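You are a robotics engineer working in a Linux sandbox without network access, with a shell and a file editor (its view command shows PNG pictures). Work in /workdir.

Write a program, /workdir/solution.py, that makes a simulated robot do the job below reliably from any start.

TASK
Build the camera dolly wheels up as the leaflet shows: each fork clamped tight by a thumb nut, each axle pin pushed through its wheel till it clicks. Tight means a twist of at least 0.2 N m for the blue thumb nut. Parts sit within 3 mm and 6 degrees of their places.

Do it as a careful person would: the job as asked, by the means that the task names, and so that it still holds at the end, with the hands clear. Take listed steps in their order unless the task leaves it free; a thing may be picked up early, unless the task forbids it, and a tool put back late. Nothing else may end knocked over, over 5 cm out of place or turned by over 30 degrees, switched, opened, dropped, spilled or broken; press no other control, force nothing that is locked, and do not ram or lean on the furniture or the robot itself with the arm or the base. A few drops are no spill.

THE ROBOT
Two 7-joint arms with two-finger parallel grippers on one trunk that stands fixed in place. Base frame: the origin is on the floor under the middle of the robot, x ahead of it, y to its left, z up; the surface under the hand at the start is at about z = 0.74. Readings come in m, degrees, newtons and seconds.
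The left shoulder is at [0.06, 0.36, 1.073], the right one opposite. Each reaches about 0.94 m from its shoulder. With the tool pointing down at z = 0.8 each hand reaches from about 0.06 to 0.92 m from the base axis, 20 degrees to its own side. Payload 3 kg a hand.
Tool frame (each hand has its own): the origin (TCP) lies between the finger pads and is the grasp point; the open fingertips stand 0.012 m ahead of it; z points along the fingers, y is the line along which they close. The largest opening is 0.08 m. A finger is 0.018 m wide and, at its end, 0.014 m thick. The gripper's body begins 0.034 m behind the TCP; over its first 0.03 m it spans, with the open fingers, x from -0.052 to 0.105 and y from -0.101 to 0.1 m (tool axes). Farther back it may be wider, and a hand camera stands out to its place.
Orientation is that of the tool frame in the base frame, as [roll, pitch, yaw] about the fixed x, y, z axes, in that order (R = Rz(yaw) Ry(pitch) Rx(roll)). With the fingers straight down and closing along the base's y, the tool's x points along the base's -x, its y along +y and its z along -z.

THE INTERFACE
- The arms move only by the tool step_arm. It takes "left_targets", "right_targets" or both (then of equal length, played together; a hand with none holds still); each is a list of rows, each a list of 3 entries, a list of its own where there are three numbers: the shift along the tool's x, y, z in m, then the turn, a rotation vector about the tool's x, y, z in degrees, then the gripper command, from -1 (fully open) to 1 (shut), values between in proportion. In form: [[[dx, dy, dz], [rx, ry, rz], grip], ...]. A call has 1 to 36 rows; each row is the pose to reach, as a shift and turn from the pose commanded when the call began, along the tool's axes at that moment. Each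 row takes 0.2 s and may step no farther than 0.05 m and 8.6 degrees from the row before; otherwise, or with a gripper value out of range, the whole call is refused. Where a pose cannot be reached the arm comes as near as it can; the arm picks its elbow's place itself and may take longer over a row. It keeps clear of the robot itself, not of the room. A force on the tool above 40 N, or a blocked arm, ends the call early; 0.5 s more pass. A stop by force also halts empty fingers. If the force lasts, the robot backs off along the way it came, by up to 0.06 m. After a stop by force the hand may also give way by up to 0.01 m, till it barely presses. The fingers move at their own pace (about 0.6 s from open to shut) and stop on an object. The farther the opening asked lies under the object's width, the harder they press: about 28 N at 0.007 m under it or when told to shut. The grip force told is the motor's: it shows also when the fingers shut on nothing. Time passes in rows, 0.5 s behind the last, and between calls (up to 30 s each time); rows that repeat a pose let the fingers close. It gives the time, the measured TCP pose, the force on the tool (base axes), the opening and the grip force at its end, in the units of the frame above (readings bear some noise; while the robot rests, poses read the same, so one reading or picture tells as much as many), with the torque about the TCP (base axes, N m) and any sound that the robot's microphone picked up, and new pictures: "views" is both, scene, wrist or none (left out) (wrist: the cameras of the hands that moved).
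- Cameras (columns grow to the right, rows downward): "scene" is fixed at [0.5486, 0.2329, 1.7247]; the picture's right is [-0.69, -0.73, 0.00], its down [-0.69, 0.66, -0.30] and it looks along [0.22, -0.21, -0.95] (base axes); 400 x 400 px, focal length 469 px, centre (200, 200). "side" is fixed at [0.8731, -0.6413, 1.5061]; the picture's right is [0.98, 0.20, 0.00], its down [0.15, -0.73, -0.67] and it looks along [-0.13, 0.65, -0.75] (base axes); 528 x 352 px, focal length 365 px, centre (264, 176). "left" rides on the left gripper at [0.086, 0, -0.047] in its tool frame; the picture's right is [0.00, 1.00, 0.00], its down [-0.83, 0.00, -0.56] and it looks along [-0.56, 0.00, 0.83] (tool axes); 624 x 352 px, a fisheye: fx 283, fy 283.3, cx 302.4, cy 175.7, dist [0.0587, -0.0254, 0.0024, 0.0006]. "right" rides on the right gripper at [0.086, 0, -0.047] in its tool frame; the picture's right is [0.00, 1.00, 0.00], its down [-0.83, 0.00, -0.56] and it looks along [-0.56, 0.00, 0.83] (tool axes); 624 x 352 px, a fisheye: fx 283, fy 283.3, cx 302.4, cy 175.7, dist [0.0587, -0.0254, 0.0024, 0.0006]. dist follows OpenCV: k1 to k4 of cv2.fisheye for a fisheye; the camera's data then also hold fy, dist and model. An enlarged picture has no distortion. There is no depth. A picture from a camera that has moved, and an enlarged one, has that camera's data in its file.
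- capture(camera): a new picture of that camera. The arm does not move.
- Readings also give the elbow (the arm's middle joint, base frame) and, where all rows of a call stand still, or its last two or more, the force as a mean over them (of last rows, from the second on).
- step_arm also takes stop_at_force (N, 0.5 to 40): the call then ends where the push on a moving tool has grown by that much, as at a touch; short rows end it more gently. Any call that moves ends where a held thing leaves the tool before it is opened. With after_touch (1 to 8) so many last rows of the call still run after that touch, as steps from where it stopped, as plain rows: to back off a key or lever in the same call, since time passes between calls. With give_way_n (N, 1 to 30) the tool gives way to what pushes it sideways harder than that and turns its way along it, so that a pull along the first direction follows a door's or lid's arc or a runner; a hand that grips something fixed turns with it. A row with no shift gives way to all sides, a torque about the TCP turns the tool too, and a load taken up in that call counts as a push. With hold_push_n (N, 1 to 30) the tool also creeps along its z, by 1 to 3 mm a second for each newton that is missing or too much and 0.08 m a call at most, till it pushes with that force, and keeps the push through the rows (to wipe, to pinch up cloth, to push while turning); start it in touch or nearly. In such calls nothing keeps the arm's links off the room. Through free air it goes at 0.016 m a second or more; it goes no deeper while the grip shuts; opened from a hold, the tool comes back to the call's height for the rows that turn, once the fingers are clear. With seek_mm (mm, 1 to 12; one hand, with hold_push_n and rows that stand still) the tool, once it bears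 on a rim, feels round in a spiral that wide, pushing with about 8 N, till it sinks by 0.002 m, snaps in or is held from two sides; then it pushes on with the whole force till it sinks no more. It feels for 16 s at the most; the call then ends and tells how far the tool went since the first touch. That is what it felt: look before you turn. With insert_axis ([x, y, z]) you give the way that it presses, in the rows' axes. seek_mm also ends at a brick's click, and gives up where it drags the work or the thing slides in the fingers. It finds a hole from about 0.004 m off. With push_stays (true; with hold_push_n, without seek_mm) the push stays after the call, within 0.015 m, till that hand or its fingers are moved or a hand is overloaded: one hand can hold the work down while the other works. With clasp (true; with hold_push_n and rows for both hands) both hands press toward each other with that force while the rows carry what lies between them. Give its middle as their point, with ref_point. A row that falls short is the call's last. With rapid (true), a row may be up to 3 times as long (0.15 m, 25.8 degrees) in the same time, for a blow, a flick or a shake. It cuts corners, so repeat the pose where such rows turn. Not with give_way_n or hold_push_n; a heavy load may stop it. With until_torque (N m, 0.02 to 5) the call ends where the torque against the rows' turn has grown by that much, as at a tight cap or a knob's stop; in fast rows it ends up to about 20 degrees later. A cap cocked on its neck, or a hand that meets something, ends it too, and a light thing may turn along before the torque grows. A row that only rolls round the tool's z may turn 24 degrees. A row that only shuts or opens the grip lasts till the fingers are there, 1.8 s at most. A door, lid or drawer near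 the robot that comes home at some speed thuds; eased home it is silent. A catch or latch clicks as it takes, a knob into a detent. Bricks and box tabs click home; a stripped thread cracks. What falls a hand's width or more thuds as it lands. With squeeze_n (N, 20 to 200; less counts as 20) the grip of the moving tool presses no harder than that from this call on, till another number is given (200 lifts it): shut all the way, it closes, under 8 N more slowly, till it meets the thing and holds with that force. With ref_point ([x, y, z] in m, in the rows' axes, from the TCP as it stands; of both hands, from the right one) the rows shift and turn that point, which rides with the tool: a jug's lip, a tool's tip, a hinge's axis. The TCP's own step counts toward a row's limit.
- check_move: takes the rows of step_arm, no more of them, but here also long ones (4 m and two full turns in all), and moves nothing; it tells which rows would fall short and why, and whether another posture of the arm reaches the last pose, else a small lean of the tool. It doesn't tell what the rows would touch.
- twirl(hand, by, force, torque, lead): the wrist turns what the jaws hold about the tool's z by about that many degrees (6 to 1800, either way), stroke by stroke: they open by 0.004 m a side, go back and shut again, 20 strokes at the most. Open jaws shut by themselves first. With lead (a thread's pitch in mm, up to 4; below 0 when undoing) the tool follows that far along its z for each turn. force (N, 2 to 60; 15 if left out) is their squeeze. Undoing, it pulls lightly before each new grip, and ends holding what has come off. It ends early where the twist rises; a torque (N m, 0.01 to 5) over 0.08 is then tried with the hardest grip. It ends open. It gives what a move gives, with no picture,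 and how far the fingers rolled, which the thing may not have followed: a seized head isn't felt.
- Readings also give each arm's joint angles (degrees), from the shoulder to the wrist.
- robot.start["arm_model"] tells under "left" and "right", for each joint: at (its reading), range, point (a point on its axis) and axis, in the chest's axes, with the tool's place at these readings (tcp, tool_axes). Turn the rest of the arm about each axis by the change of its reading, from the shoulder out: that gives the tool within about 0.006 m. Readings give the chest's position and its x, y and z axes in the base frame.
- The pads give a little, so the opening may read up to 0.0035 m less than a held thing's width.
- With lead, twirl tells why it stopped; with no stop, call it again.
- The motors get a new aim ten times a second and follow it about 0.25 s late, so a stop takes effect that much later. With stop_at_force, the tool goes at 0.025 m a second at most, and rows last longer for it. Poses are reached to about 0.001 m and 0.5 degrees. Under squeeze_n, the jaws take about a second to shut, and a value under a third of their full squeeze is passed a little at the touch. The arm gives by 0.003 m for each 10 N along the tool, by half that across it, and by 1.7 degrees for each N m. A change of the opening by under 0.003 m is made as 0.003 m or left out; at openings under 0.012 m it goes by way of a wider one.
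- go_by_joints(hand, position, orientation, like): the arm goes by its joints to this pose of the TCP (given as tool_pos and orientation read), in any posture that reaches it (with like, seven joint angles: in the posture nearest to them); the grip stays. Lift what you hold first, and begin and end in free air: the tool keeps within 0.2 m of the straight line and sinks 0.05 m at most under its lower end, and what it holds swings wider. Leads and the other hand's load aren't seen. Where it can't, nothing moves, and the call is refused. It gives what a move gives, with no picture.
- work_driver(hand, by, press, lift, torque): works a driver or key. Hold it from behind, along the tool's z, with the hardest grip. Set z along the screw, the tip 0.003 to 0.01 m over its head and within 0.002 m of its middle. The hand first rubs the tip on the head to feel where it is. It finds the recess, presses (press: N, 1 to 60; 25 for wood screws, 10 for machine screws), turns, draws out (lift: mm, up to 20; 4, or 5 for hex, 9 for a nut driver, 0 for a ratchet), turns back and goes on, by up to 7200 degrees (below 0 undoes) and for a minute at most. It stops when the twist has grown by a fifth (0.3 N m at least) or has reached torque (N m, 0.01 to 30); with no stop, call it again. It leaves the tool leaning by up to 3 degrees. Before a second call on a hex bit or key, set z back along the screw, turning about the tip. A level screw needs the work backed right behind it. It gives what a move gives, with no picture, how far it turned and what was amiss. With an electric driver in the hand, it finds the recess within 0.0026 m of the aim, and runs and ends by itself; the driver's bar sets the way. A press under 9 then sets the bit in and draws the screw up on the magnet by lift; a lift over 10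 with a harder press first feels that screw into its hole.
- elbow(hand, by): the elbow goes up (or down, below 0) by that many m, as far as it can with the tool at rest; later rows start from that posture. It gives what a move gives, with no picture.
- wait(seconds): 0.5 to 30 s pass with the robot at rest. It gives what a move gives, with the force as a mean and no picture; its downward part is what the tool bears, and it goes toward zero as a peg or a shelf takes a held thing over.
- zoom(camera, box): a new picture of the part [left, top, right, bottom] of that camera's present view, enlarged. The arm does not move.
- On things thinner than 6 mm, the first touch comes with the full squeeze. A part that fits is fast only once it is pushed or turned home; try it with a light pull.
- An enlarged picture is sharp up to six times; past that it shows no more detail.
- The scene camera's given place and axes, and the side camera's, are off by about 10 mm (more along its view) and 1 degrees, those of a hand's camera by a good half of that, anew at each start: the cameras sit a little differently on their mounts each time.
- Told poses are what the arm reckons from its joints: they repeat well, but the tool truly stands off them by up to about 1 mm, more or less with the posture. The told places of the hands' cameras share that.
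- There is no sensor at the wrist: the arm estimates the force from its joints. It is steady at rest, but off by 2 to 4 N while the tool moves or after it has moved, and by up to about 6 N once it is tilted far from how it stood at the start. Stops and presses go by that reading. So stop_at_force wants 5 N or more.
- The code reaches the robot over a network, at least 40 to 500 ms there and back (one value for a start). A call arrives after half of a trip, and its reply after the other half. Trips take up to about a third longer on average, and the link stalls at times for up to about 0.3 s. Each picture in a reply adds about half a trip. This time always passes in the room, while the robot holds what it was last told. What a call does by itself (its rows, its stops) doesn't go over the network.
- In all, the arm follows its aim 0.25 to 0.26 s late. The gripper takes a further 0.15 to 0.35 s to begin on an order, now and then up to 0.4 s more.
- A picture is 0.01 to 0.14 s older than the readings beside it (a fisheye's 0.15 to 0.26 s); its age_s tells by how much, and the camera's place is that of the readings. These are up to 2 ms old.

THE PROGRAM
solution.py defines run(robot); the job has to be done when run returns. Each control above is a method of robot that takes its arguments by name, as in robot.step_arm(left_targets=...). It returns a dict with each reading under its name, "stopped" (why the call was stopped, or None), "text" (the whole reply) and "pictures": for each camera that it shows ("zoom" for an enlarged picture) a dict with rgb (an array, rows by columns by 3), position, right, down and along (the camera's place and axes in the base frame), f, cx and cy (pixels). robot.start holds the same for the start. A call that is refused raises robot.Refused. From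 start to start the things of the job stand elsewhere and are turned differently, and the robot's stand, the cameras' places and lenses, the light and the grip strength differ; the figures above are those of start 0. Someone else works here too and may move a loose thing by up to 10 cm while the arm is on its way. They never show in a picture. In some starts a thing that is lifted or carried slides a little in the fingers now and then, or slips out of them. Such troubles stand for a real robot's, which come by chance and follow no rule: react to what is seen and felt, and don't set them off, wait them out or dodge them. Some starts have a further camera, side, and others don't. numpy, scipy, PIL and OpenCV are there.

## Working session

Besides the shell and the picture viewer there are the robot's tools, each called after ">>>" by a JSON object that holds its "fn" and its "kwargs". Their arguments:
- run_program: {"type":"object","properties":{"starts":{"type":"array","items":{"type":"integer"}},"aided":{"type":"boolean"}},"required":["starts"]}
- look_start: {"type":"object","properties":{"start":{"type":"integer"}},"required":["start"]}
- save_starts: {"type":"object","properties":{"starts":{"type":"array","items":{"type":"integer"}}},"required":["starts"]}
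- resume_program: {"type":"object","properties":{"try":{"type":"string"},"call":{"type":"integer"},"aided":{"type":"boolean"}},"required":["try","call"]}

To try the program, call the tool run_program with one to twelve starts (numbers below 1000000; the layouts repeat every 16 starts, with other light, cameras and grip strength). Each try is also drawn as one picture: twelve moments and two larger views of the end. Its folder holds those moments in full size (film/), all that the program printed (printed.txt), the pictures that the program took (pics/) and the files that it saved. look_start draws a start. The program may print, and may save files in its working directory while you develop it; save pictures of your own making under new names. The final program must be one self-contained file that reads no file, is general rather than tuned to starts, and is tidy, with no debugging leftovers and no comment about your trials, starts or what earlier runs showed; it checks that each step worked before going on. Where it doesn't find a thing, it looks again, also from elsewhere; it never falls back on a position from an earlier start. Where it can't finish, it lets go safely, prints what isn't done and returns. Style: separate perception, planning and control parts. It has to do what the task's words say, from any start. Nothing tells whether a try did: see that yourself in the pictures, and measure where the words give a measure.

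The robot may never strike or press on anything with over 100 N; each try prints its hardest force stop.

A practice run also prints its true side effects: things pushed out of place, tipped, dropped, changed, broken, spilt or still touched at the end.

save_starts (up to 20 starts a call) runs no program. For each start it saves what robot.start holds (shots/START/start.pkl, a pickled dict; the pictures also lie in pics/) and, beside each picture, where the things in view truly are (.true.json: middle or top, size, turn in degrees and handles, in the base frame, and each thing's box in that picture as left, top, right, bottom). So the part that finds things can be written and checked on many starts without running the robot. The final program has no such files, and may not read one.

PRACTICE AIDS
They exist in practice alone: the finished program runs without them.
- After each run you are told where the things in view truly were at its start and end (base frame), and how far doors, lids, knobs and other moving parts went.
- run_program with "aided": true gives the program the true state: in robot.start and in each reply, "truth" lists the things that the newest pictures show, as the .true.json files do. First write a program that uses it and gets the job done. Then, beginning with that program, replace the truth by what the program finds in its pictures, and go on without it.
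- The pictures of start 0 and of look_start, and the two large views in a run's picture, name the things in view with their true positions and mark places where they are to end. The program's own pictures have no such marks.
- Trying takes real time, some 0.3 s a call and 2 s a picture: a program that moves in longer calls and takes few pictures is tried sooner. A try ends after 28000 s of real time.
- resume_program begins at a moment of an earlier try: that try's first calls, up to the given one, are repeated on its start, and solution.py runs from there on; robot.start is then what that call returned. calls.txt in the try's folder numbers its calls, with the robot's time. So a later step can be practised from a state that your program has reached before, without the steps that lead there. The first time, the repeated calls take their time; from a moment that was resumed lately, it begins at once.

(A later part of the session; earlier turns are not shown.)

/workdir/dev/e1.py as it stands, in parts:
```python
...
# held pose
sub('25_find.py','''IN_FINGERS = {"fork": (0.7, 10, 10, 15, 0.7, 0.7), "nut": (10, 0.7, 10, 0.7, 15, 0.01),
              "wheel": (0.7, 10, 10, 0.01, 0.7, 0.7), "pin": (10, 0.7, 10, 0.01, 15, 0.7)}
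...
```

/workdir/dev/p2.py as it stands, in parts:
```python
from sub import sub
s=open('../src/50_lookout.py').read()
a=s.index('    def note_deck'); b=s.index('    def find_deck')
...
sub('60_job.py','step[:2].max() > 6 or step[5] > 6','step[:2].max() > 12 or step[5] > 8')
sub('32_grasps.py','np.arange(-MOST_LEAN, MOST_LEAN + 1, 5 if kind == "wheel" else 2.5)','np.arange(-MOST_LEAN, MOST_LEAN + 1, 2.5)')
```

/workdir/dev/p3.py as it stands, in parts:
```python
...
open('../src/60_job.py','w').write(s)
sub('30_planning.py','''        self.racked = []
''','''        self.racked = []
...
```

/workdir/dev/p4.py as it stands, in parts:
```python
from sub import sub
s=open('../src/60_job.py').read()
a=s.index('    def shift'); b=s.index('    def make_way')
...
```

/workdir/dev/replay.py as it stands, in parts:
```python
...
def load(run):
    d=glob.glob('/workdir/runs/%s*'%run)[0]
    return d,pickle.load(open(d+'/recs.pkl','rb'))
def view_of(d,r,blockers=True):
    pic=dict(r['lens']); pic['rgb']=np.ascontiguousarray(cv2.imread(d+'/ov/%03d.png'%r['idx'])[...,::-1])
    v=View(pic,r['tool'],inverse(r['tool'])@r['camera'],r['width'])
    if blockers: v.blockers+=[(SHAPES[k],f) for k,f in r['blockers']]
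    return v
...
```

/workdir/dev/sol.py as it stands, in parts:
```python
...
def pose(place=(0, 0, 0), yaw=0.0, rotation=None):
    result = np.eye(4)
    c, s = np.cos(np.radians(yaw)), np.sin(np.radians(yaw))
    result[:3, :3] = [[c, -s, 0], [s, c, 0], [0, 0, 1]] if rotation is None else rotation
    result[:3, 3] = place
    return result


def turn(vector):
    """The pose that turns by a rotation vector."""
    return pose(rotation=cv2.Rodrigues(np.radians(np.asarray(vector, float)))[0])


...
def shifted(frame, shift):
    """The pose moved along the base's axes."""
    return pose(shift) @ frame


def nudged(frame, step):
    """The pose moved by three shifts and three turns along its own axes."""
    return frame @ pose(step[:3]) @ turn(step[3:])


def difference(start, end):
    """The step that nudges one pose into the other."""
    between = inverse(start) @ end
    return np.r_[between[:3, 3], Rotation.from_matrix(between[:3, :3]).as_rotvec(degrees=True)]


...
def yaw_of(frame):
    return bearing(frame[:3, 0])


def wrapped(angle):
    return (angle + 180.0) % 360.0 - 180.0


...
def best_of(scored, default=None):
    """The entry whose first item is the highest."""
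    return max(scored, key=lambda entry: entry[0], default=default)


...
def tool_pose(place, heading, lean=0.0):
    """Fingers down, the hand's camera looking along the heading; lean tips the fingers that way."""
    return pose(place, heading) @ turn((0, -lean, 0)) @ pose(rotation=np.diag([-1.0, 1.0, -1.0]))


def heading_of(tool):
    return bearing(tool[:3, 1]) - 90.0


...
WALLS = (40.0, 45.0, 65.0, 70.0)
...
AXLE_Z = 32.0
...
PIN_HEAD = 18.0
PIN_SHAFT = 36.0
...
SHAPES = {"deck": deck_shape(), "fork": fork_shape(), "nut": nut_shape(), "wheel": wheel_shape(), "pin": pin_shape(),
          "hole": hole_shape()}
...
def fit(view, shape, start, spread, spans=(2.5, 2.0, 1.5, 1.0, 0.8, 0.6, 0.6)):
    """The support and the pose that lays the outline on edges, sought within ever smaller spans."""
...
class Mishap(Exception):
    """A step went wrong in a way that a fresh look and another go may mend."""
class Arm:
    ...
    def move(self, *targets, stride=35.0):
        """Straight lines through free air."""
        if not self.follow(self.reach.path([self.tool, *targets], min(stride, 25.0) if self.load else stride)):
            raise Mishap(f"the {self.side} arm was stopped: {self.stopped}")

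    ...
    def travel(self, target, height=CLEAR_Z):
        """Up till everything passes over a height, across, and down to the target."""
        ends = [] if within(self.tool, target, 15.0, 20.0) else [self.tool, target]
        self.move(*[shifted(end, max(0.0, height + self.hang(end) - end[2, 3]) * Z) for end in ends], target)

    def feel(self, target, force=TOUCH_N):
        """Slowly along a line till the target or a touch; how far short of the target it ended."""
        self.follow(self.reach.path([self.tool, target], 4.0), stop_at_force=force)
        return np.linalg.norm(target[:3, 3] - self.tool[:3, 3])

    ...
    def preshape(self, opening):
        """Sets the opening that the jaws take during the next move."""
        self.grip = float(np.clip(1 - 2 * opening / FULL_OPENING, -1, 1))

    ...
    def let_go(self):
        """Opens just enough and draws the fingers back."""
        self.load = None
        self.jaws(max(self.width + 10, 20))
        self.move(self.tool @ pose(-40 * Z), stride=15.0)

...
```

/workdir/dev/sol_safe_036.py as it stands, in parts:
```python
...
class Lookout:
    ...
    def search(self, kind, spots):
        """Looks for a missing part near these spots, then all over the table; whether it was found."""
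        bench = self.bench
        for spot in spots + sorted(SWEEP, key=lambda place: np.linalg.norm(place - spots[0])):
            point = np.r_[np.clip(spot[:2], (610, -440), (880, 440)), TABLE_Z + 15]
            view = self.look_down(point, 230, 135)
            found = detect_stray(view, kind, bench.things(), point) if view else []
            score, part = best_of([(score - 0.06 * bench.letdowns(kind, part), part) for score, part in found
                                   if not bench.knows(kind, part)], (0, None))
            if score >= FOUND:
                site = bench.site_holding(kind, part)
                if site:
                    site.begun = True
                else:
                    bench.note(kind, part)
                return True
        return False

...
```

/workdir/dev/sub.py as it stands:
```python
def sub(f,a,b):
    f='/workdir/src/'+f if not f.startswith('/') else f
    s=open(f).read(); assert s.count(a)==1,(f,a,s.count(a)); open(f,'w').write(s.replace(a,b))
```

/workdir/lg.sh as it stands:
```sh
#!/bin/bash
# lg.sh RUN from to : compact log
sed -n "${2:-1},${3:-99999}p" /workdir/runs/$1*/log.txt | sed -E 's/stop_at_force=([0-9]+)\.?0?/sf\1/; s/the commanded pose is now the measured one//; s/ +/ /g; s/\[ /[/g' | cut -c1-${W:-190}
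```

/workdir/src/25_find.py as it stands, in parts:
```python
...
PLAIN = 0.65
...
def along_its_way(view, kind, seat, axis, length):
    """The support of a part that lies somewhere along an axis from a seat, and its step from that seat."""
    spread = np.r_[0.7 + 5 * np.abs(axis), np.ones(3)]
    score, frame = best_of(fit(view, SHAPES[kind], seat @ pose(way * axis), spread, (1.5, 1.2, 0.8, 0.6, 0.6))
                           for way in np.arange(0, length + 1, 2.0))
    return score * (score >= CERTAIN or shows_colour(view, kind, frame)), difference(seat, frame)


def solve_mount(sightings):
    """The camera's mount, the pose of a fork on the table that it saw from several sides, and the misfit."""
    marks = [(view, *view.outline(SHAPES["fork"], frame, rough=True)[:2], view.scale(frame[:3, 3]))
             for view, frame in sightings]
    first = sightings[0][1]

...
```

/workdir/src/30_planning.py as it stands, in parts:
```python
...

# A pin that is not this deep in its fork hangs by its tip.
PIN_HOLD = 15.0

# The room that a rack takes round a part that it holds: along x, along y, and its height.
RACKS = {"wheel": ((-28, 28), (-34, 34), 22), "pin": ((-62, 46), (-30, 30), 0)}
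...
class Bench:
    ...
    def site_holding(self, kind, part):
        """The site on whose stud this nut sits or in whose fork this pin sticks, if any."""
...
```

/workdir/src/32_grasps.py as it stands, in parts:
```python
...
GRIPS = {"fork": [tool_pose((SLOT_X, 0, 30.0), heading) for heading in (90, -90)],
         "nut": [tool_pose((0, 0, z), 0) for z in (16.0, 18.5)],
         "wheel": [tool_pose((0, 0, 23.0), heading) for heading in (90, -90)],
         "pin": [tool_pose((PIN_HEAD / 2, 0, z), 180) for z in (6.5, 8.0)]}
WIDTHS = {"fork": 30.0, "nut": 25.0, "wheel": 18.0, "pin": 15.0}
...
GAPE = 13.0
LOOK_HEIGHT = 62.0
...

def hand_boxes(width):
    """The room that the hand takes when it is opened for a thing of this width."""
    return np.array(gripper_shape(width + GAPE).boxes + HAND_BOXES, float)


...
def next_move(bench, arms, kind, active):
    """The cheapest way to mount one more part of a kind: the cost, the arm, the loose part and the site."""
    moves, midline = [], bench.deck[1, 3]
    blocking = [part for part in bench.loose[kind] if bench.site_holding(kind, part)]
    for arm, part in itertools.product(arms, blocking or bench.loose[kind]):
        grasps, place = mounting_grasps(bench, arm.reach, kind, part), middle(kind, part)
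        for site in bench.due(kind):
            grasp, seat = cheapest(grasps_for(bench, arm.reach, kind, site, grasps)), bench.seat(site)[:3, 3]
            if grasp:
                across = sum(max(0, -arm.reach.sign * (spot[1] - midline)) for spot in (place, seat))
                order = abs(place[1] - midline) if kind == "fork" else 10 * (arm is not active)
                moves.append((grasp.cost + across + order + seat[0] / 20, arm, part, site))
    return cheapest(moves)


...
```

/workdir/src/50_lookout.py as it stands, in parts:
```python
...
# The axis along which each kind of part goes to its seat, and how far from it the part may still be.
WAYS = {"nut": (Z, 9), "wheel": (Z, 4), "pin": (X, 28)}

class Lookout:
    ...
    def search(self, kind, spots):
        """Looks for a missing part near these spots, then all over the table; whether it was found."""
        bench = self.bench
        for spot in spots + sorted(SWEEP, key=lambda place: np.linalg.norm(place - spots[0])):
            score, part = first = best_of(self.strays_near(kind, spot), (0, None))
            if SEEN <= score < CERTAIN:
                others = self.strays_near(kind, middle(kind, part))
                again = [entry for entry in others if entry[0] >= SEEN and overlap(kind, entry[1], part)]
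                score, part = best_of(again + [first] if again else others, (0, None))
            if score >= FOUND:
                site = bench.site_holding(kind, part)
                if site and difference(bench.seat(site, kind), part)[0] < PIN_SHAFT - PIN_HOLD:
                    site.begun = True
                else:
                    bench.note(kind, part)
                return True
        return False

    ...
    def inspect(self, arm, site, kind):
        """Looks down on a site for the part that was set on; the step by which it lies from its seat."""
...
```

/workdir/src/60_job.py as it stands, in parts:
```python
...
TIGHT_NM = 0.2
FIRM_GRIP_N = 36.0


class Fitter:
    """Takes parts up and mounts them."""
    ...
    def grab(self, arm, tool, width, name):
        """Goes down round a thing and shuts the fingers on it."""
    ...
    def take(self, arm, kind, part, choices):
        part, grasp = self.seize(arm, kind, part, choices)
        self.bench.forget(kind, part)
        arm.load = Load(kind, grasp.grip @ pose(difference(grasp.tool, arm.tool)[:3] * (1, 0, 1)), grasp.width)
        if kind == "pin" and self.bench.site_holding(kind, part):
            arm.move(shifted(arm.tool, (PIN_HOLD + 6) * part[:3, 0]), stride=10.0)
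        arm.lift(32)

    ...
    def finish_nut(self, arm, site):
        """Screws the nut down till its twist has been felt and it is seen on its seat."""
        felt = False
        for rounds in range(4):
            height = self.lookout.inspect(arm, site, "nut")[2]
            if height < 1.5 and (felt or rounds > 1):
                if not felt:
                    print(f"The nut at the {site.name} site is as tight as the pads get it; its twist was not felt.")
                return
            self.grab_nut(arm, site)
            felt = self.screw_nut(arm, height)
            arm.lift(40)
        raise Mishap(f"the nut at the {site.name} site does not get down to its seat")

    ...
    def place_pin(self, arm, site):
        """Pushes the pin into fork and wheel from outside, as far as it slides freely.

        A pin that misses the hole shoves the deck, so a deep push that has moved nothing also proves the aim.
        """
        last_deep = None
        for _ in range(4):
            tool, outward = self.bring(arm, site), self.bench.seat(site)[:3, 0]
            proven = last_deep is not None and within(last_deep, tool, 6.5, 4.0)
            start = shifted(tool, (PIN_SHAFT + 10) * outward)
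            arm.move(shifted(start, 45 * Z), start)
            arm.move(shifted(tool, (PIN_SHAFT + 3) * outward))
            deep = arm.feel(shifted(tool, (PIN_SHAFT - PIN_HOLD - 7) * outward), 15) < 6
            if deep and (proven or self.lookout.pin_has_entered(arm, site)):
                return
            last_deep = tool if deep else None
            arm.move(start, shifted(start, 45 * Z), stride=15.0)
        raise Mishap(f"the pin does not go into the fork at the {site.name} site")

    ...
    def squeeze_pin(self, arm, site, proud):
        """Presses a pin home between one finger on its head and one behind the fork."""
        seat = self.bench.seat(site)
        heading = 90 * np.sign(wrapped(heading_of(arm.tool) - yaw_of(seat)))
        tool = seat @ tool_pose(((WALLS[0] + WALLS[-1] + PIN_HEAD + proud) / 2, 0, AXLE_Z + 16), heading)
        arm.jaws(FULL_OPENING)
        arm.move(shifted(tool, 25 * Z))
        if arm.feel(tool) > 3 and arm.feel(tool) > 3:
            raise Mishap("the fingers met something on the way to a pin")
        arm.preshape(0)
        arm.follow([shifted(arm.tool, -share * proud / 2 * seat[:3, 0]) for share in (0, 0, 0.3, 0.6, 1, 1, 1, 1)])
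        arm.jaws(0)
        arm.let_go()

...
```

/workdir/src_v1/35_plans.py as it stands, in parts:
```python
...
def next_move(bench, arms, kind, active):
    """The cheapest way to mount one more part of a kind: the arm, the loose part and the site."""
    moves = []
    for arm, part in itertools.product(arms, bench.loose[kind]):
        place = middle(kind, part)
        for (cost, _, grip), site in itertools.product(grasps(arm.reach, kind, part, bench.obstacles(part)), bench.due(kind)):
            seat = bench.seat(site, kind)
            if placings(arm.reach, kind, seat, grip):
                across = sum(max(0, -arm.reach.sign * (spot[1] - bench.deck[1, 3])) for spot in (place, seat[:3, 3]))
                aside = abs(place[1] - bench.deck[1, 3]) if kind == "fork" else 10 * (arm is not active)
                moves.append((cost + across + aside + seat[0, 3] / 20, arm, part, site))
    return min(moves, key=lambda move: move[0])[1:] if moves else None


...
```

```bash
cd /workdir; W=190 ./lg.sh 038_start53 1 330 | grep -v -E "^[0-9.]+ #[0-9]+ [lr] [0-9]+ \[|== (bring|pin_has|finish|squeeze|free_h)" | grep -v -E "^[0-9.]+ #[0-9]+ r " | head -170
```

```text
 0.0 #556 == build
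 0.0 #556 ==== advance [3, 3, 3, 3] deck [684.2 -63. ] 99.5
 0.0 #556 == search pin 
1177.0 #558 detect_stray p1 pin 5.1s 0.49[602.4 57.7 755.5]/99/t0 0.55[599.5 60.5 771. ]/99/t8 0.38[604.2 55.7 743.8]/97/t5
1185.9 #560 detect_stray p2 pin 6.7s 0.61[668.4 144.5 755.5]/92/t0 0.43[610.4 69.7 755.5]/110/t0 0.57[671.7 147.5 751.9]/93/t0 0.54[653. 129.4 773.3]/163/t47 0.51[604.9 78.7 758.3]/-173/t53 
1185.9 #560 -> search True
1185.9 #560 ==== advance [3, 3, 3, 3] deck [684.2 -63. ] 99.5
1185.9 #560 == mount left pin [598. 69.3 769.7] near left
1185.9 #560 == seize left pin [598. 69.3 769.7] 
1196.8 #562 relocate p3 pin 0.87 [-0. 1.7 4.4 -0. 6.2 -0.9] at [596.3 69.6 774. ] 98.8 col1
1201.0 #564 l 9 sf8 [595. 80.4 776.4] hd-81/15 F [-0.9 1.1 -0.8] Tz 0.1 w28.5/0 j7 -66.7 
1205.3 #567 == place_pin left near left
1207.3 #569 held_pose p4 pin 0.82 [-9.4 0.4 -6.8 -0. -16.6 0.1] at [610.9 4.6 823.9] 99.6 col1
1207.3 #569 relocate p4 fork 0.18 [-16.9 -10.2 -0. 0. -0. 15.5] at [629.6 -38.6 748. ] 115.0 
1207.3 #569 == find_deck
1210.5 #571 detect p5 deck 5.8s 0.23[735.8 -96.9 748. ]/84/t0 0.16[558.6 -208.8 748. ]/4/t0
1210.5 #571 relocate p5 marks 0.07 [-19.4 -17.8 -0. 0. -0. 9. ] at [704.9 -79.2 740. ] 108.5 
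1210.5 #571 relocate p5 marks 0.45 [0.3 -0.5 -0.1 -0. -0. 0.6] at [736.3 -96.6 739.9] 85.4 
1210.5 #571 relocate p5 marks 0.08 [-17.8 4.4 0. 0. 0. 12.3] at [576.7 -211.9 740. ] -163.5 
1222.0 #573 held_pose p6 pin 0.50 [-7.6 0.1 9.1 0. 33.5 -0. ] at [697.9 -3.1 853.8] 85.4 col1
1222.0 #573 relocate p6 fork 0.57 [-1. 0.6 -0. -0. 0. 1.8] at [679.8 -42.9 748. ] 87.1 
1222.0 #573 !! bring the pin has swung in the fingers
1224.1 #574 == lay_down left
1228.4 #576 l 11 sf8 [779.3 150.6 793.7] hd-120/16 F [-0.6 4.6 3. ] Tz 0.04 w14.7/40 j7 -87.1 TOUCH3 
1231.5 #578 == find_deck
1235.3 #580 detect p7 deck 10.5s 0.22[735.6 -97.7 748. ]/84/t0 0.14[855.6 -248.6 748. ]/79/t0
1235.3 #580 relocate p7 marks 0.39 [-1.6 0.5 -0.2 0.1 -0. -2.3] at [736.6 -97.4 739.8] 84.8 
1235.3 #580 relocate p7 marks 0.41 [0.2 -1. -0.3 0.1 -0. 0.7] at [736.6 -97.7 739.7] 84.9 
1235.3 #580 relocate p7 marks 0.10 [8.3 -22.6 -0. 0. 0. 6.1] at [879.4 -244.6 740. ] 85.4 
1235.3 #580 ==== advance [3, 3, 3, 3] deck [736.6 -97.7] 84.9
1235.3 #580 == search pin 
1251.9 #582 detect_stray p8 pin 4.9s 0.46[673.9 155.8 755.5]/92/t0 0.45[791.8 164.2 755.5]/39/t0 0.51[793.7 162.6 752.8]/45/t24 0.44[674. 155.6 757.1]/92/t0 0.36[804.8 177.9 777.1]/-166/t49
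1259.5 #584 detect_stray p9 pin 5.4s 0.53[674.5 161.4 755.5]/88/t0 0.37[789.2 164.6 755.5]/39/t0 0.63[673.6 160.8 753.1]/87/t2 0.44[792.5 166.1 749.8]/42/t17 0.27[698.9 178.2 793.1]/101/t24
1259.5 #584 -> search True
1259.5 #584 ==== advance [3, 3, 3, 3] deck [736.6 -97.7] 84.9
1259.5 #584 == mount left pin [670.4 162. 751.2] near left
1259.5 #584 == seize left pin [670.4 162. 751.2] 
1267.5 #586 relocate p10 pin 0.66 [0. -2.2 -4. -2.8 4. -9.5] at [672.1 163.8 747.4] 91.2 col1
1271.8 #588 l 8 sf8 [672.8 171. 756.5] hd-89/16 F [0.8 1.7 0.1] Tz 0.26 w27.9/0 j7 -54.0 
1274.6 #590 == place_pin left near left
1277.3 #592 held_pose p11 pin 0.91 [-1.1 0.6 0. -0.1 15.8 -0.7] at [683.4 -8.1 828.3] 84.1 col1
1277.3 #592 relocate p11 fork 0.62 [-1.2 1.7 0.1 -0. -0. 2.1] at [679.4 -43.7 748.1] 87.1 
1277.3 #592 !! bring the pin has swung in the fingers
1279.3 #593 == lay_down left
1284.8 #595 l 9 sf8 [680.4 135. 756.5] hd-120/15 F [0.4 2.3 -0.4] Tz 0.18 w14.4/40 j7 -75.7 TOUCH9 
1287.5 #597 == find_deck
1293.5 #600 detect p12 deck 7.7s 0.25[738.1 -98.1 748. ]/84/t0 0.12[921.7 -26.9 748. ]/97/t0
1293.5 #600 relocate p12 marks 0.37 [-1.9 -1.4 -0.1 0. 0. -0.8] at [738.1 -98.7 739.9] 86.2 
1293.5 #600 relocate p12 marks 0.45 [-0.8 -0. -0.2 0. -0. 0.5] at [738. -98.9 739.8] 85.4 
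1293.5 #600 relocate p12 marks 0.07 [-13.5 1.2 -0. -0. 0. -3. ] at [922.2 -40.4 740. ] 94.2 
1293.5 #600 ==== advance [3, 3, 3, 3] deck [738. -98.9] 85.4
1293.5 #600 == search pin 
1310.4 #603 detect_stray p13 pin 3.6s 0.55[674.4 124. 755.5]/59/t0 0.37[692.9 154.4 755.5]/-121/t0 0.60[672.3 122.2 749.9]/58/t0 0.40[690.5 145.4 781.1]/38/t57
1318.2 #605 detect_stray p14 pin 7.2s 0.45[662.6 123.3 755.5]/58/t0 0.40[789.7 166.1 755.5]/29/t0 0.51[783.9 163. 755.3]/44/t19 0.45[668.2 121.1 749.1]/61/t4 0.39[682.6 143.7 747.8]/-178/t43
1318.2 #605 -> search True
1318.2 #605 ==== advance [3, 3, 3, 3] deck [738. -98.9] 85.4
1318.2 #605 == mount left pin [677. 129.9 749.9] near left
1318.2 #605 == seize left pin [677. 129.9 749.9] 
1329.8 #607 relocate p15 pin 0.84 [-1.9 -0.4 -1.8 0. -0.6 0. ] at [676.3 128. 748.1] 58.7 col1
1333.6 #609 l 8 sf8 [681. 136. 755.2] hd-121/0 F [0.8 1.4 -0.1] Tz 0.16 w28.5/0 j7 -93.8 
1336.4 #611 == place_pin left near left
1338.8 #613 held_pose p16 pin 0.78 [0. 0.6 -0.5 0. -0.1 -0.7] at [685.2 -9.8 826.9] 84.7 col1
1338.8 #613 relocate p16 fork 0.67 [0.7 2.7 0. -0. -0. 1.8] at [679.6 -43.4 748. ] 87.2 
1345.0 #616 l 8 sf15 [684.3 52. 787.1] hd-92/0 F [0.4 4.5 -0.1] Tz 0.02 w14.4/40 j7 -62.3 
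1345.0 #617 along_its_way p17 hole 0.33 [0.2 -0. -0. 0. 0. -0.1]
1345.0 #617 -> pin_has_entered False
1348.9 #620 held_pose p18 pin 0.80 [0. 0.1 0.1 0. 0.3 -0.8] at [681.3 -8.2 828.3] 86.3 col1
1348.9 #620 relocate p18 fork 0.67 [-2.6 -1.3 0.1 -0. -0. -0.2] at [680.7 -46. 748.1] 87.0 
1355.1 #623 l 8 sf15 [685.5 49.1 787.6] hd-92/0 F [-3.1 8.3 0.8] Tz -0.21 w14.4/40 j7 -61.1 
1361.5 #627 relocate p19 fork 0.69 [0.7 -0.6 -0.1 -0. 0. 0. ] at [681.4 -45.3 747.9] 87.0 
1361.5 #627 along_its_way p19 pin 0.81 [14.8 -0. -0.4 -0. 0.2 0. ]
1367.7 #630 l 8 sf8 [684.9 25.9 795.8] hd177/0 F [0.7 0.9 -1.1] Tz 0.2 w79.8/0 j7 -141.4 
1380.3 #636 relocate p20 fork 0.62 [5.7 -0.4 -0. 0. 0. -1.2] at [682.1 -39.6 748. ] 85.8 
1380.3 #636 along_its_way p20 pin 0.82 [-0.2 0.2 -0.1 -0. 0.1 -0. ]
1380.3 #636 ==== advance [4, 3, 3, 3] deck [738.3 -93.8] 85.8
1380.3 #636 == mount right pin [767.8 -302. 755.5] near right
1380.3 #636 == seize right pin [767.8 -302. 755.5] 
1392.7 #640 relocate p21 pin 0.28 [8.3 -5.8 -0. -0. -0. -6.2] at [768.6 -312.1 755.5] -56.8 col0
1392.7 #640 relocate p21 pin 0.32 [9.1 -5.8 0.4 -0.1 -1.9 -6.2] at [769. -312.8 755.9] -56.7 col0
1392.7 #640 !! seize a pin is no longer where it was
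1394.8 #641 == find_deck
1399.0 #643 detect p22 deck 4.4s 0.29[737.8 -93.7 748. ]/85/t0 0.17[744.9 -239.4 748. ]/96/t0
1399.0 #643 relocate p22 marks 0.58 [0.1 1.2 -0.2 -0. 0. 0.3] at [737.1 -93.6 739.8] 86.1 
1399.0 #643 relocate p22 marks 0.52 [-0. 0.3 -0.1 -0. -0. 0.8] at [737.5 -93.7 739.9] 85.8 
1399.0 #643 relocate p22 marks 0.16 [-0.6 20.9 -0. 0. -0. -12.2] at [724.3 -242.3 740. ] 84.3 
1399.0 #643 ==== advance [4, 3, 3, 3] deck [737.1 -93.6] 86.1
1399.0 #643 == search pin 
1409.0 #645 detect_stray p23 pin 4.2s 0.60[772.3 -318.3 755.5]/-57/t0 0.37[805.3 -297.3 755.5]/-48/t0 0.55[777.3 -317.9 749.6]/-74/t21 0.49[805.2 -299.2 759.9]/-56/t0 0.44[805.7 -327.1 776.5
1416.9 #647 detect_stray p24 pin 4.1s 0.68[772.2 -317.3 755.5]/-57/t0 0.47[808.8 -293.2 755.5]/-62/t0 0.66[772.4 -317.5 755.3]/-56/t1 0.64[807.2 -294.3 755.8]/-55/t1 0.28[764.2 -321.1 785.1]
1416.9 #647 -> search True
1416.9 #647 ==== advance [4, 3, 3, 3] deck [737.1 -93.6] 86.1
1416.9 #647 == mount right pin [777.1 -324.9 755.5] near right
1416.9 #647 == seize right pin [777.1 -324.9 755.5] 
1426.9 #650 relocate p25 pin 0.89 [0.7 -0.2 0.1 0. 0. 0.5] at [777.3 -325.6 755.6] -56.6 col1
1433.4 #654 == place_pin right near right
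1436.3 #656 held_pose p26 pin 0.86 [0. 0. -1.4 -0. -1.4 0. ] at [671.4 -174.3 826.2] -93.8 col1
1436.3 #656 relocate p26 fork 0.69 [1.6 0.2 0. 0. -0. -0.3] at [673.9 -141. 748. ] -94.2 
1442.5 #660 along_its_way p27 hole 0.60 [0.8 -0. -0. 0. 0.1 -0.1]
1442.5 #660 -> pin_has_entered True
1448.8 #664 relocate p28 fork 0.78 [-0.5 0. 0. -0. -0. -0.1] at [674. -140.4 748. ] -94.3 
1448.8 #664 along_its_way p28 pin 0.78 [15.6 0.3 -0.3 -0. 0.6 0.2]
1467.5 #673 relocate p29 fork 0.69 [4.8 -1.4 0.1 -0. -0. 0.6] at [672.3 -145.1 748.1] -93.6 
1467.5 #673 along_its_way p29 pin 0.76 [-0.1 0. 0.1 0. 0.2 0.2]
1467.5 #673 ==== advance [4, 4, 3, 3] deck [735.3 -99. ] 86.4
1467.5 #673 == mount right pin [800.8 -275.6 755.5] far right
1467.5 #673 == seize right pin [800.8 -275.6 755.5] 
1471.7 #675 relocate p30 pin 0.31 [12.4 -6.2 -0. -0. -0. -4.7] at [803.7 -289.2 755.5] -56.2 col1
1471.7 #675 relocate p30 pin 0.32 [12.3 -6.2 -0.5 -0. -0.7 -4.6] at [803.6 -289.1 755. ] -56.2 col1
1471.7 #675 !! seize a pin is no longer where it was
1474.2 #676 == find_deck
1476.4 #678 detect p31 deck 7.5s 0.35[735.4 -98.2 748. ]/86/t0 0.12[741.7 -9.1 748. ]/92/t0
1476.4 #678 relocate p31 marks 0.57 [0.4 -0.1 0.3 -0. 0. 0.1] at [735.4 -98.7 740.3] 86.5 
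1476.4 #678 relocate p31 marks 0.54 [-0.1 0.1 0.2 -0. 0. -0.3] at [735.3 -98.3 740.2] 86.7 
1476.4 #678 relocate p31 marks 0.15 [9.1 -1.2 0. 0. 0. -6.4] at [742.6 -0. 740. ] 85.9 
1476.4 #678 ==== advance [4, 4, 3, 3] deck [735.4 -98.7] 86.5
1476.4 #678 == search pin 
1491.4 #680 detect_stray p32 pin 4.1s 0.57[809. -295.2 755.5]/-57/t0 0.56[807.3 -295.7 756.8]/-54/t2 0.41[781.2 -314.7 786.6]/7/t43 0.38[828.8 -314.8 754.8]/177/t26 0.37[831.9 -294.8 738.2]/
1497.8 #682 detect_stray p33 pin 4.9s 0.41[809. -293.9 755.5]/-61/t0 0.64[807.8 -294.8 755.1]/-56/t0 0.36[837.3 -237.5 791.5]/-155/t50
1497.8 #682 -> search True
1497.8 #682 ==== advance [4, 4, 3, 3] deck [735.4 -98.7] 86.5
1497.8 #682 == mount right pin [812.8 -302.3 755.2] far right
1497.8 #682 == seize right pin [812.8 -302.3 755.2] 
1507.6 #684 relocate p34 pin 0.90 [0.2 -0.3 0.1 0. 0. 0. ] at [812.7 -302.7 755.2] -56.2 col1
1514.3 #688 == place_pin right far right
1516.5 #690 held_pose p35 pin 0.89 [-0. -0.1 -0. -0. 0.2 0.3] at [789.3 -187.1 828.4] -92.8 col1
1516.5 #690 relocate p35 fork 0.60 [0.4 -0.1 0.1 -0. -0. -0.1] at [792.1 -152.7 748.1] -93.6 
1522.6 #694 along_its_way p36 hole 0.42 [0.2 -0. 0. 0. -0. -0. ]
1522.6 #694 -> pin_has_entered True
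1529.4 #698 relocate p37 fork 0.74 [0.1 0.2 0.1 -0. -0. 0.2] at [792.3 -152.8 748.1] -93.4 
1529.4 #698 along_its_way p37 pin 0.74 [15.3 -0.1 0.1 -0. -0.1 -0.1]
1548.1 #707 relocate p38 fork 0.73 [2. 0. 0.1 -0. -0. -0.1] at [792.1 -154.8 748.1] -93.5 
1548.1 #707 along_its_way p38 pin 0.85 [0.1 0. 0.4 -0. -0.2 -0.1]
1548.1 #707 ==== advance [4, 4, 3, 4] deck [735.3 -101.2] 86.5
1548.1 #707 == make_way pin
1548.1 #707 !! make_way the deck cannot be drawn within reach
1548.1 #707 == find_deck
1553.2 #709 detect p39 deck 6.4s 0.22[735.8 -101.9 748. ]/86/t0 0.13[744.5 0.9 748. ]/84/t0
1553.2 #709 relocate p39 marks 0.50 [-0.1 -0.6 0.2 -0. -0. -0.2] at [735.9 -101.3 740.2] 86.3 
1553.2 #709 relocate p39 marks 0.50 [0.3 -0.2 0.2 -0. 0. -0.3] at [736. -101.6 740.2] 86.4 
1553.2 #709 relocate p39 marks 0.16 [-2.6 0.3 0. -0. 0. 0.3] at [744. -1.6 740. ] 85.2 
1553.2 #709 ==== advance [4, 4, 3, 4] deck [735.9 -101.3] 86.3
1553.2 #709 == make_way pin
1553.2 #709 !! make_way the deck cannot be drawn within reach
1553.2 #709 == find_deck
1566.8 #711 detect p40 deck 6.7s 0.26[735.8 -101.6 748.1]/87/t0
1566.8 #711 relocate p40 marks 0.51 [0. 0.1 -0. -0. 0. -0.1] at [735.8 -101.2 740. ] 86.2 
1566.8 #711 relocate p40 marks 0.38 [-0.1 -0. -0. 0. -0. -0.5] at [735.8 -101.7 740. ] 86.9 
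1566.8 #711 ==== advance [4, 4, 3, 4] deck [735.8 -101.2] 86.2
1566.8 #711 == make_way pin
1566.8 #711 !! make_way the deck cannot be drawn within reach
1566.8 #711 == find_deck
1581.5 #714 detect p41 deck 6.2s 0.37[735.5 -102.2 748. ]/85/t0 0.16[745.1 -12. 748. ]/84/t0
1581.5 #714 relocate p41 marks 0.55 [-1.5 -0.1 0.1 0. 0.1 -0.1] at [735.8 -102.7 740.1] 86.1 
1581.5 #714 relocate p41 marks 0.54 [-0.4 -0.3 0.2 0. 0. 0.5] at [735.8 -102.7 740.2] 85.7 
1581.5 #714 relocate p41 marks 0.13 [8.1 2.8 -0. 0. -0. 2.5] at [743.1 -3.7 740. ] 86.5 
1581.5 #714 ==== advance [4, 4, 3, 4] deck [735.8 -102.7] 86.1
1581.5 #714 == make_way pin
1581.5 #714 !! make_way the deck cannot be drawn within reach
1581.5 #714 == find_deck
1596.3 #716 detect p42 deck 9.6s 0.24[734.4 -101.9 748. ]/87/t0 0.12[875.6 -101.5 748. ]/83/t0
1596.3 #716 relocate p42 marks 0.52 [0.3 1. -0.4 0. 0.1 0.1] at [734.8 -102.3 739.6] 86.2 
1596.3 #716 relocate p42 marks 0.41 [-0.1 -0.1 -0.3 0. -0. -0.7] at [734.5 -102. 739.7] 86.8 
1596.3 #716 relocate p42 marks 0.24 [-11.6 21.2 -0.1 -0. -0. 2.9] at [853.2 -110.6 739.9] 86.1 
1596.3 #716 ==== advance [4, 4, 3, 4] deck [734.8 -102.3] 86.2
1596.3 #716 == make_way pin
1596.3 #716 !! make_way the deck cannot be drawn within reach
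1596.3 #716 == find_deck
1612.0 #718 detect p43 deck 5.7s 0.27[735.4 -101.9 748. ]/84/t0 0.15[740.8 -236.1 748. ]/88/t0
1612.0 #718 relocate p43 marks 0.56 [0.3 -0.3 -0.2 -0. 0. 0. ] at [735.2 -102. 739.8] 86.2 
1612.0 #718 relocate p43 marks 0.40 [-0.1 -0.1 -0.1 -0. -0. 2.2] at [735.5 -102. 739.9] 86.8 
```

```bash
cd /workdir; cat src/35_drag.py; W=150 ./lg.sh 038_start53 10 24
```

```text
# ----------------------------------------------------------------------------------------------
# Planning: drawing the deck or a rack within reach
# ----------------------------------------------------------------------------------------------

DRAG_RADIUS = 130.0
NEAREST_DECK_X = 665.0
REACH_MARGIN = 15.0
RACK_PULL = 30.0
WORK_SPOTS = ((0, 0, 19), (SLOT_X, 0, 30), (WALLS[-1] + PIN_SHAFT + 20, 0, 38))

Pull = namedtuple("Pull", "cost arm site grip width shift in_the_way")


def site_excess(deck, site, arm):
    """By how much the work at a site lies beyond an arm's reach."""
    return max(arm.reach.excess(tool_pose(spot, 0)) for spot in apply(deck @ site.offset, WORK_SPOTS))


def own_arm(deck, site, arms):
    """The arm on the side to which a site's fork points."""
    return max(arms, key=lambda arm: arm.reach.sign * (deck @ site.offset)[1, 0])


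def least_excess(deck, sites, arms):
    """By how much the nearest of these sites lies beyond the reach of its own arm."""
    return min(site_excess(deck, site, own_arm(deck, site, arms)) for site in sites)


def dragged(deck, site, shift, steps=5):
    """The deck's poses as it is pulled along a straight line: it swings about a stud, not about a fork."""
    poses, stud = [], site.offset[:3, 3] * (1, 1, 0)
    for _ in range(steps):
        lever, step = deck[:3, :3] @ stud, shift / steps
        swing = np.degrees((lever[0] * step[1] - lever[1] * step[0]) / (DRAG_RADIUS ** 2 + lever @ lever))
        deck = pose(deck[:3, 3] + lever + step, yaw_of(deck) + swing * ("nut" not in site.parts)) @ pose(-stud)
        poses.append(deck)
    return poses


def intrusion(decks, points, margin):
    """How far the deck, grown by a margin, runs into a set of points."""
    depths = [(np.add(DECK_HALF, margin) - np.abs(apply(inverse(deck), points)[:, :2])).min(1) for deck in decks]
    return np.max(depths, initial=0.0)


def handles(site):
    """The grips by which the deck can be pulled at a site, and the width that they hold."""
    if "nut" not in site.parts:
        return [tool_pose((0, 0, 17.5), heading) for heading in (0, 180)], 2 * STUD_RADIUS
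    return ([] if "pin" in site.parts else GRIPS["fork"]), WIDTHS["fork"]


def next_pull(bench, arms, kind):
    """The pull that best brings the sites within reach while the deck runs into little."""
    loose = [(other, part, apply(part, SHAPES[other].points[::4])) for other in STEPS for part in bench.loose[other]
             if other not in RACKS]
    racks, at_present, pulls = bench.rack_points()[::3], least_excess(bench.deck, bench.due(kind), arms), []
    for site, shift in itertools.product(bench.sites, itertools.product(range(-168, 49, 12), range(-84, 85, 12))):
        shift, (grips, width) = np.r_[shift, 0.0], handles(site)
        tools = [(arm, grip, bench.seat(site) @ grip) for arm in arms for grip in grips]
        holds = [(arm.reach.twist(tool) / 60 + max(0, -arm.reach.sign * tool[1, 3]) / 10, arm, grip)
                 for arm, grip, tool in tools if arm.reach.allows(tool, shifted(tool, shift))]
        decks = dragged(bench.deck, site, shift) if holds else None
        if not holds or decks[-1][0, 3] < NEAREST_DECK_X:
            continue
        short = {other: least_excess(decks[-1], [other], arms) + REACH_MARGIN for other in bench.sites}
        still_short = min(short[other] for other in bench.due(kind))
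        if still_short - REACH_MARGIN > at_present - 5:
            continue
        depths = [(intrusion(decks, points, 8), other, part) for other, part, points in loose]
        cost, arm, grip = cheapest(holds)
        cost += sum(25 + excess / 2 for excess in short.values() if excess > 0) + np.linalg.norm(shift) / 10
        cost += 3 * sum(depth for depth, _, _ in depths) + 10 * intrusion(decks, racks, 4)
        cost += 0.3 * sum(intrusion(decks[-1:], points, 45) for _, _, points in loose)
        askew = abs(yaw_of(decks[-1]) - 90)
        cost += 0.4 * askew + 0.1 * max(0, askew - 20) ** 2 + (still_short > 0) * (150 + 3 * still_short)
        pulls.append(Pull(cost, arm, site, grip, width, shift, [entry[1:] for entry in depths if entry[0] > 14]))
    return cheapest(pulls)


def stands_too_far(bench, arms, kind, part):
    """Whether a part stands in a rack that has not been pulled yet, too far out for any grasp."""
    return (kind in RACKS and is_at_rest(kind, part) and not any(share_rack(part, pin) for pin in bench.pulled_pins)
            and all(arm.reach.excess(tool_pose(part[:3, 3], 0)) > 0 for arm in arms)
            and not any(mounting_grasps(bench, arm.reach, kind, part) for arm in arms))


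def next_rack_pull(bench, arms, kind):
    """The cheapest way to draw a rack nearer whose parts stand too far out: the cost, the arm and a pin in it."""
    far = [part for part in bench.loose[kind] if stands_too_far(bench, arms, kind, part)]
    pins = [pin for pin in bench.loose["pin"] if is_at_rest("pin", pin) and any(share_rack(pin, part) for part in far)]
    return cheapest((grasp.cost, arm, pin) for arm, pin in itertools.product(arms, pins)
                    for grasp in mounting_grasps(bench, arm.reach, "pin", pin))


1185.9 #560 == mount left pin [598. 69.3 769.7] near left
1185.9 #560 == seize left pin [598. 69.3 769.7] 
1196.8 #561 l 16 [594.5 88.2 835.1] hd-81/9 F [0. 1.5 0.5] Tz 0.1 w28.5/0 j7 -59.3 
1196.8 #562 relocate p3 pin 0.87 [-0. 1.7 4.4 -0. 6.2 -0.9] at [596.3 69.6 774. ] 98.8 col1
1198.6 #563 l 2 [593.8 86.9 806.5] hd-81/15 F [-0.4 0.8 -0.6] Tz 0.08 w28.5/0 j7 -66.7 
1201.0 #564 l 9 sf8 [595. 80.4 776.4] hd-81/15 F [-0.9 1.1 -0.8] Tz 0.1 w28.5/0 j7 -66.7 
1202.4 #565 l 2 [594.9 80.1 776.7] hd-81/15 F [0. 0.5 -0.7] Tz 0.15 w14.4/40 j7 -66.6 
1203.9 #566 l 4 [593.3 93.2 776. ] hd-81/16 F [3.2 -12.1 6.6] Tz 0.05 w14.4/40 j7 -70.3 
1205.3 #567 l 4 [591.8 99.4 803.1] hd-81/15 F [-0.1 -1.2 -8.5] Tz 0.08 w14.4/40 j7 -68.9 
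1205.3 #567 == place_pin left near left
1205.3 #567 == bring left near left
1207.3 #568 l 7 [608.1 23.4 835.8] hd-80/1 F [-5. 7.4 -2.6] Tz 0.11 w14.4/40 j7 -45.8 
1207.3 #569 held_pose p4 pin 0.82 [-9.4 0.4 -6.8 -0. -16.6 0.1] at [610.9 4.6 823.9] 99.6 col1
1207.3 #569 relocate p4 fork 0.18 [-16.9 -10.2 -0. 0. -0. 15.5] at [629.6 -38.6 748. ] 115.0 
1207.3 #569 == find_deck
```

```bash
cd /workdir/dev; python3 - <<'E'
from sub import sub
sub('50_lookout.py','''                if site and difference(bench.seat(site, kind), part)[0] < PIN_SHAFT - PIN_HOLD:
''','''                if site:
''')
sub('30_planning.py','''# A pin that is not this deep in its fork hangs by its tip.
PIN_HOLD = 15.0

''','')
sub('32_grasps.py','''    blocking = [part for part in bench.loose[kind] if bench.site_holding(kind, part)]
    for arm, part in itertools.product(arms, blocking or bench.loose[kind]):
''','''    for arm, part in itertools.product(arms, bench.loose[kind]):
''')
sub('60_job.py','''        if kind == "pin" and self.bench.site_holding(kind, part):
            arm.move(shifted(arm.tool, (PIN_HOLD + 6) * part[:3, 0]), stride=10.0)
''','')
sub('60_job.py','''(PIN_SHAFT - PIN_HOLD - 7) * outward), 15) < 6''','''PIN_STANDOUT * outward), PIN_PUSH_N) < 6''')
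sub('60_job.py','''FIRM_GRIP_N = 36.0
''','''FIRM_GRIP_N = 36.0
PIN_STANDOUT = 14.0
PIN_PUSH_N = 15.0
''')
sub('60_job.py','''        for rounds in range(4):
            proud = self.lookout.inspect(arm, site, "pin")[0]
            if proud < 1.0 and (arm.clicks > clicks or rounds > 1):
                if arm.clicks == clicks:
                    print(f"The pin at the {site.name} site is as far in as it goes; its click was not heard.")
                return
            self.squeeze_pin(arm, site, proud)
        raise Mishap(f"the pin at the {site.name} site does not click home")
''','''        for rounds in range(5):
            step = self.lookout.inspect(arm, site, "pin")
            if step[0] < 1.0 and (arm.clicks > clicks or rounds > 1):
                if arm.clicks == clicks:
                    print(f"The pin at the {site.name} site is as far in as it goes; its click was not heard.")
                return
            if step[2] < -2.0:
                self.level_pin(arm, site, step)
            else:
                self.squeeze_pin(arm, site, step[0])
        raise Mishap(f"the pin at the {site.name} site does not click home")

    def level_pin(self, arm, site, step):
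        """Takes hold of a pin that hangs by its tip, levels it and pushes it farther in."""
        seat, grip = self.bench.seat(site, "pin"), GRIPS["pin"][0]
        arm.preshape(WIDTHS["pin"] + GAPE)
        arm.travel(nudged(seat, step) @ grip @ pose(-LOOK_HEIGHT * Z))
        self.grab(arm, nudged(seat, step) @ grip, WIDTHS["pin"], "pin")
        arm.move(seat @ pose(step[0] * X) @ grip, stride=3.0)
        arm.feel(seat @ pose(PIN_STANDOUT * X) @ grip, PIN_PUSH_N)
        arm.let_go()
''')
sub('60_job.py','''        heading = 90 * np.sign(wrapped(heading_of(arm.tool) - yaw_of(seat)))
        tool = seat @ tool_pose(((WALLS[0] + WALLS[-1] + PIN_HEAD + proud) / 2, 0, AXLE_Z + 16), heading)
''','''        tool = seat @ pin_clamp(proud, 90 * np.sign(wrapped(heading_of(arm.tool) - yaw_of(seat))))
''')
sub('32_grasps.py','''def hand_boxes(width):''','''def pin_clamp(proud, heading):
    """The grip on a fork with one finger behind it and one on the head of a pin that stands so proud."""
    return tool_pose(((WALLS[0] + WALLS[-1] + PIN_HEAD + proud) / 2, 0, AXLE_Z + 16), heading)


def hand_boxes(width):''')
sub('35_drag.py','''    return ([] if "pin" in site.parts else GRIPS["fork"]), WIDTHS["fork"]
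''','''    if "pin" not in site.parts:
        return GRIPS["fork"], WIDTHS["fork"]
    return [pin_clamp(0, heading) for heading in (90, -90)], WIDTHS["fork"] + PIN_HEAD
''')
sub('25_find.py','''    """The support of a part that lies somewhere along an axis from a seat, and its step from that seat."""
    spread = np.r_[0.7 + 5 * np.abs(axis), np.ones(3)]
    score, frame = best_of(fit(view, SHAPES[kind], seat @ pose(way * axis), spread, (1.5, 1.2, 0.8, 0.6, 0.6))
                           for way in np.arange(0, length + 1, 2.0))
''','''    """The support of a part that lies somewhere along an axis from a seat, and its step from that seat.

    A pin that is far out may hang down by its tip.
    """
    spread, spans = np.r_[0.7 + 5 * np.abs(axis), np.ones(3)], (1.5, 1.2, 0.8, 0.6, 0.6)
    ways = np.arange(0, length + 1, 2.0)
    score, frame = best_of(fit(view, SHAPES[kind], seat @ pose(way * axis), spread, spans) for way in ways)
    if kind == "pin" and score < PLAIN:
        hanging = [seat @ turn(droop * Y) @ pose(way * axis) for droop in range(3, 28, 3) for way in ways[-6:]]
        score, frame = best_of([(score, frame)] + [fit(view, SHAPES[kind], start, (5, 2, 2, 1, 3, 4), spans)
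                                                   for start in hanging])
''')
sub('50_lookout.py','"pin": (X, 28)}','"pin": (X, 30)}')
E
cd ..; ./build.sh; awk 'length>120' src/*.py; cd dev; cat > t_hang.py <<'E'
from replay import *
import time
for run in ('037_start53','037_start58','037_start59','037_start61'):
  d,recs=load(run)
  for r in recs:
    if r['kind']=='pin' and r['name']=='along_its_way' and r['result'][0]<.72:
        v=view_of(d,r); t=time.time(); s,st=along_its_way(v,'pin',r['args'][0],X,30); print(run,r['idx'],'%.2f'%r['result'][0],'->%.2f'%s,st,'%.1fs'%(time.time()-t))
E
python3 t_hang.py
```

```text
037_start53 74 0.18 ->0.85 [24.81 -0.64 -7.73 -0.22 15.01 -1.66] 2.8s
037_start53 75 0.17 ->0.85 [24.31 -0.84 -5.88 -0.14 13.06 -1.34] 2.2s
037_start53 76 0.27 ->0.75 [25.22 -0.18 -8.17 -0.18 15.66 -1.13] 2.7s
037_start53 77 0.00 ->0.83 [24.38 -1.08 -6.26 -0.22 13.55 -1.7 ] 2.0s
037_start53 113 0.00 ->0.00 [22.5  -0.   -7.65  0.06 17.37  0.37] 2.2s
037_start53 115 0.00 ->0.24 [17.77  0.12 -7.94  0.11 23.63  0.53] 2.3s
037_start58 76 0.56 ->0.55 [-0.02  0.06 -0.09 -0.    0.23 -0.18] 2.1s
037_start59 83 0.55 ->0.50 [15.67 -0.17 -0.19  0.    0.03  0.  ] 2.1s
037_start61 76 0.69 ->0.71 [15.51  0.09  0.02  0.    0.25  0.42] 0.5s
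037_start61 77 0.72 ->0.72 [ 0.   -0.09 -0.01 -0.    0.05  0.1 ] 0.6s
```

>>> {"fn": "resume_program", "kwargs": {"try": "037_start53", "call": 556}}

```text
start 53: the program ran to its end; ended at 1504 s after 148 calls; force stops 0; side effects: none; picture: runs/039_start53/film.png
truly, at the start (base frame, m): dolly deck middle [0.77, -0.005, 0.75], turned -97.0 degrees; wheel fork middle [0.608, 0.018, 0.761], turned 86.0 degrees; dolly wheel middle [0.886, 0.231, 0.771], turned 161.0 degrees; wheel fork middle [0.618, 0.142, 0.761], turned 83.0 degrees; dolly wheel middle [0.869, 0.185, 0.771], turned 161.0 degrees; wheel fork middle [0.62, -0.109, 0.761], turned -89.0 degrees; dolly wheel middle [0.829, -0.205, 0.771], turned -142.0 degrees; wheel fork middle [0.662, -0.229, 0.761], turned -100.0 degrees; dolly wheel middle [0.861, -0.244, 0.771], turned -142.0 degrees; blue thumb nut middle [0.61, 0.235, 0.748], turned -117.0 degrees; axle pin middle [0.775, 0.249, 0.756], turned -171.0 degrees; blue thumb nut middle [0.658, 0.263, 0.748], turned -100.0 degrees; axle pin middle [0.815, 0.234, 0.756], turned -171.0 degrees; blue thumb nut middle [0.721, -0.4, 0.748], turned -63.0 degrees; axle pin middle [0.762, -0.296, 0.756], turned -113.0 degrees; blue thumb nut middle [0.672, -0.303, 0.748], turned -91.0 degrees
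truly, at the end (base frame, m): dolly deck middle [0.686, -0.074, 0.75], turned -82.0 degrees; wheel fork middle [0.616, -0.004, 0.769], turned -84.0 degrees; dolly wheel middle [0.731, 0.038, 0.78], turned -171.0 degrees; wheel fork middle [0.735, 0.012, 0.769], turned -83.0 degrees; dolly wheel middle [0.611, 0.023, 0.78], turned -170.0 degrees; wheel fork middle [0.637, -0.159, 0.769], turned 99.0 degrees; dolly wheel middle [0.641, -0.186, 0.78], turned 7.0 degrees; wheel fork middle [0.756, -0.143, 0.769], turned 97.0 degrees; dolly wheel middle [0.759, -0.17, 0.78], turned 3.0 degrees; blue thumb nut middle [0.62, -0.032, 0.761], turned -131.0 degrees; axle pin middle [0.61, 0.028, 0.78], turned -173.0 degrees; blue thumb nut middle [0.739, -0.016, 0.761], turned -105.0 degrees; axle pin middle [0.73, 0.045, 0.78], turned -177.0 degrees; blue thumb nut middle [0.633, -0.131, 0.761], turned 112.0 degrees; axle pin middle [0.641, -0.192, 0.78], turned -18.0 degrees; blue thumb nut middle [0.752, -0.115, 0.761], turned 80.0 degrees
Looking again: the pin has swung in the fingers.
```

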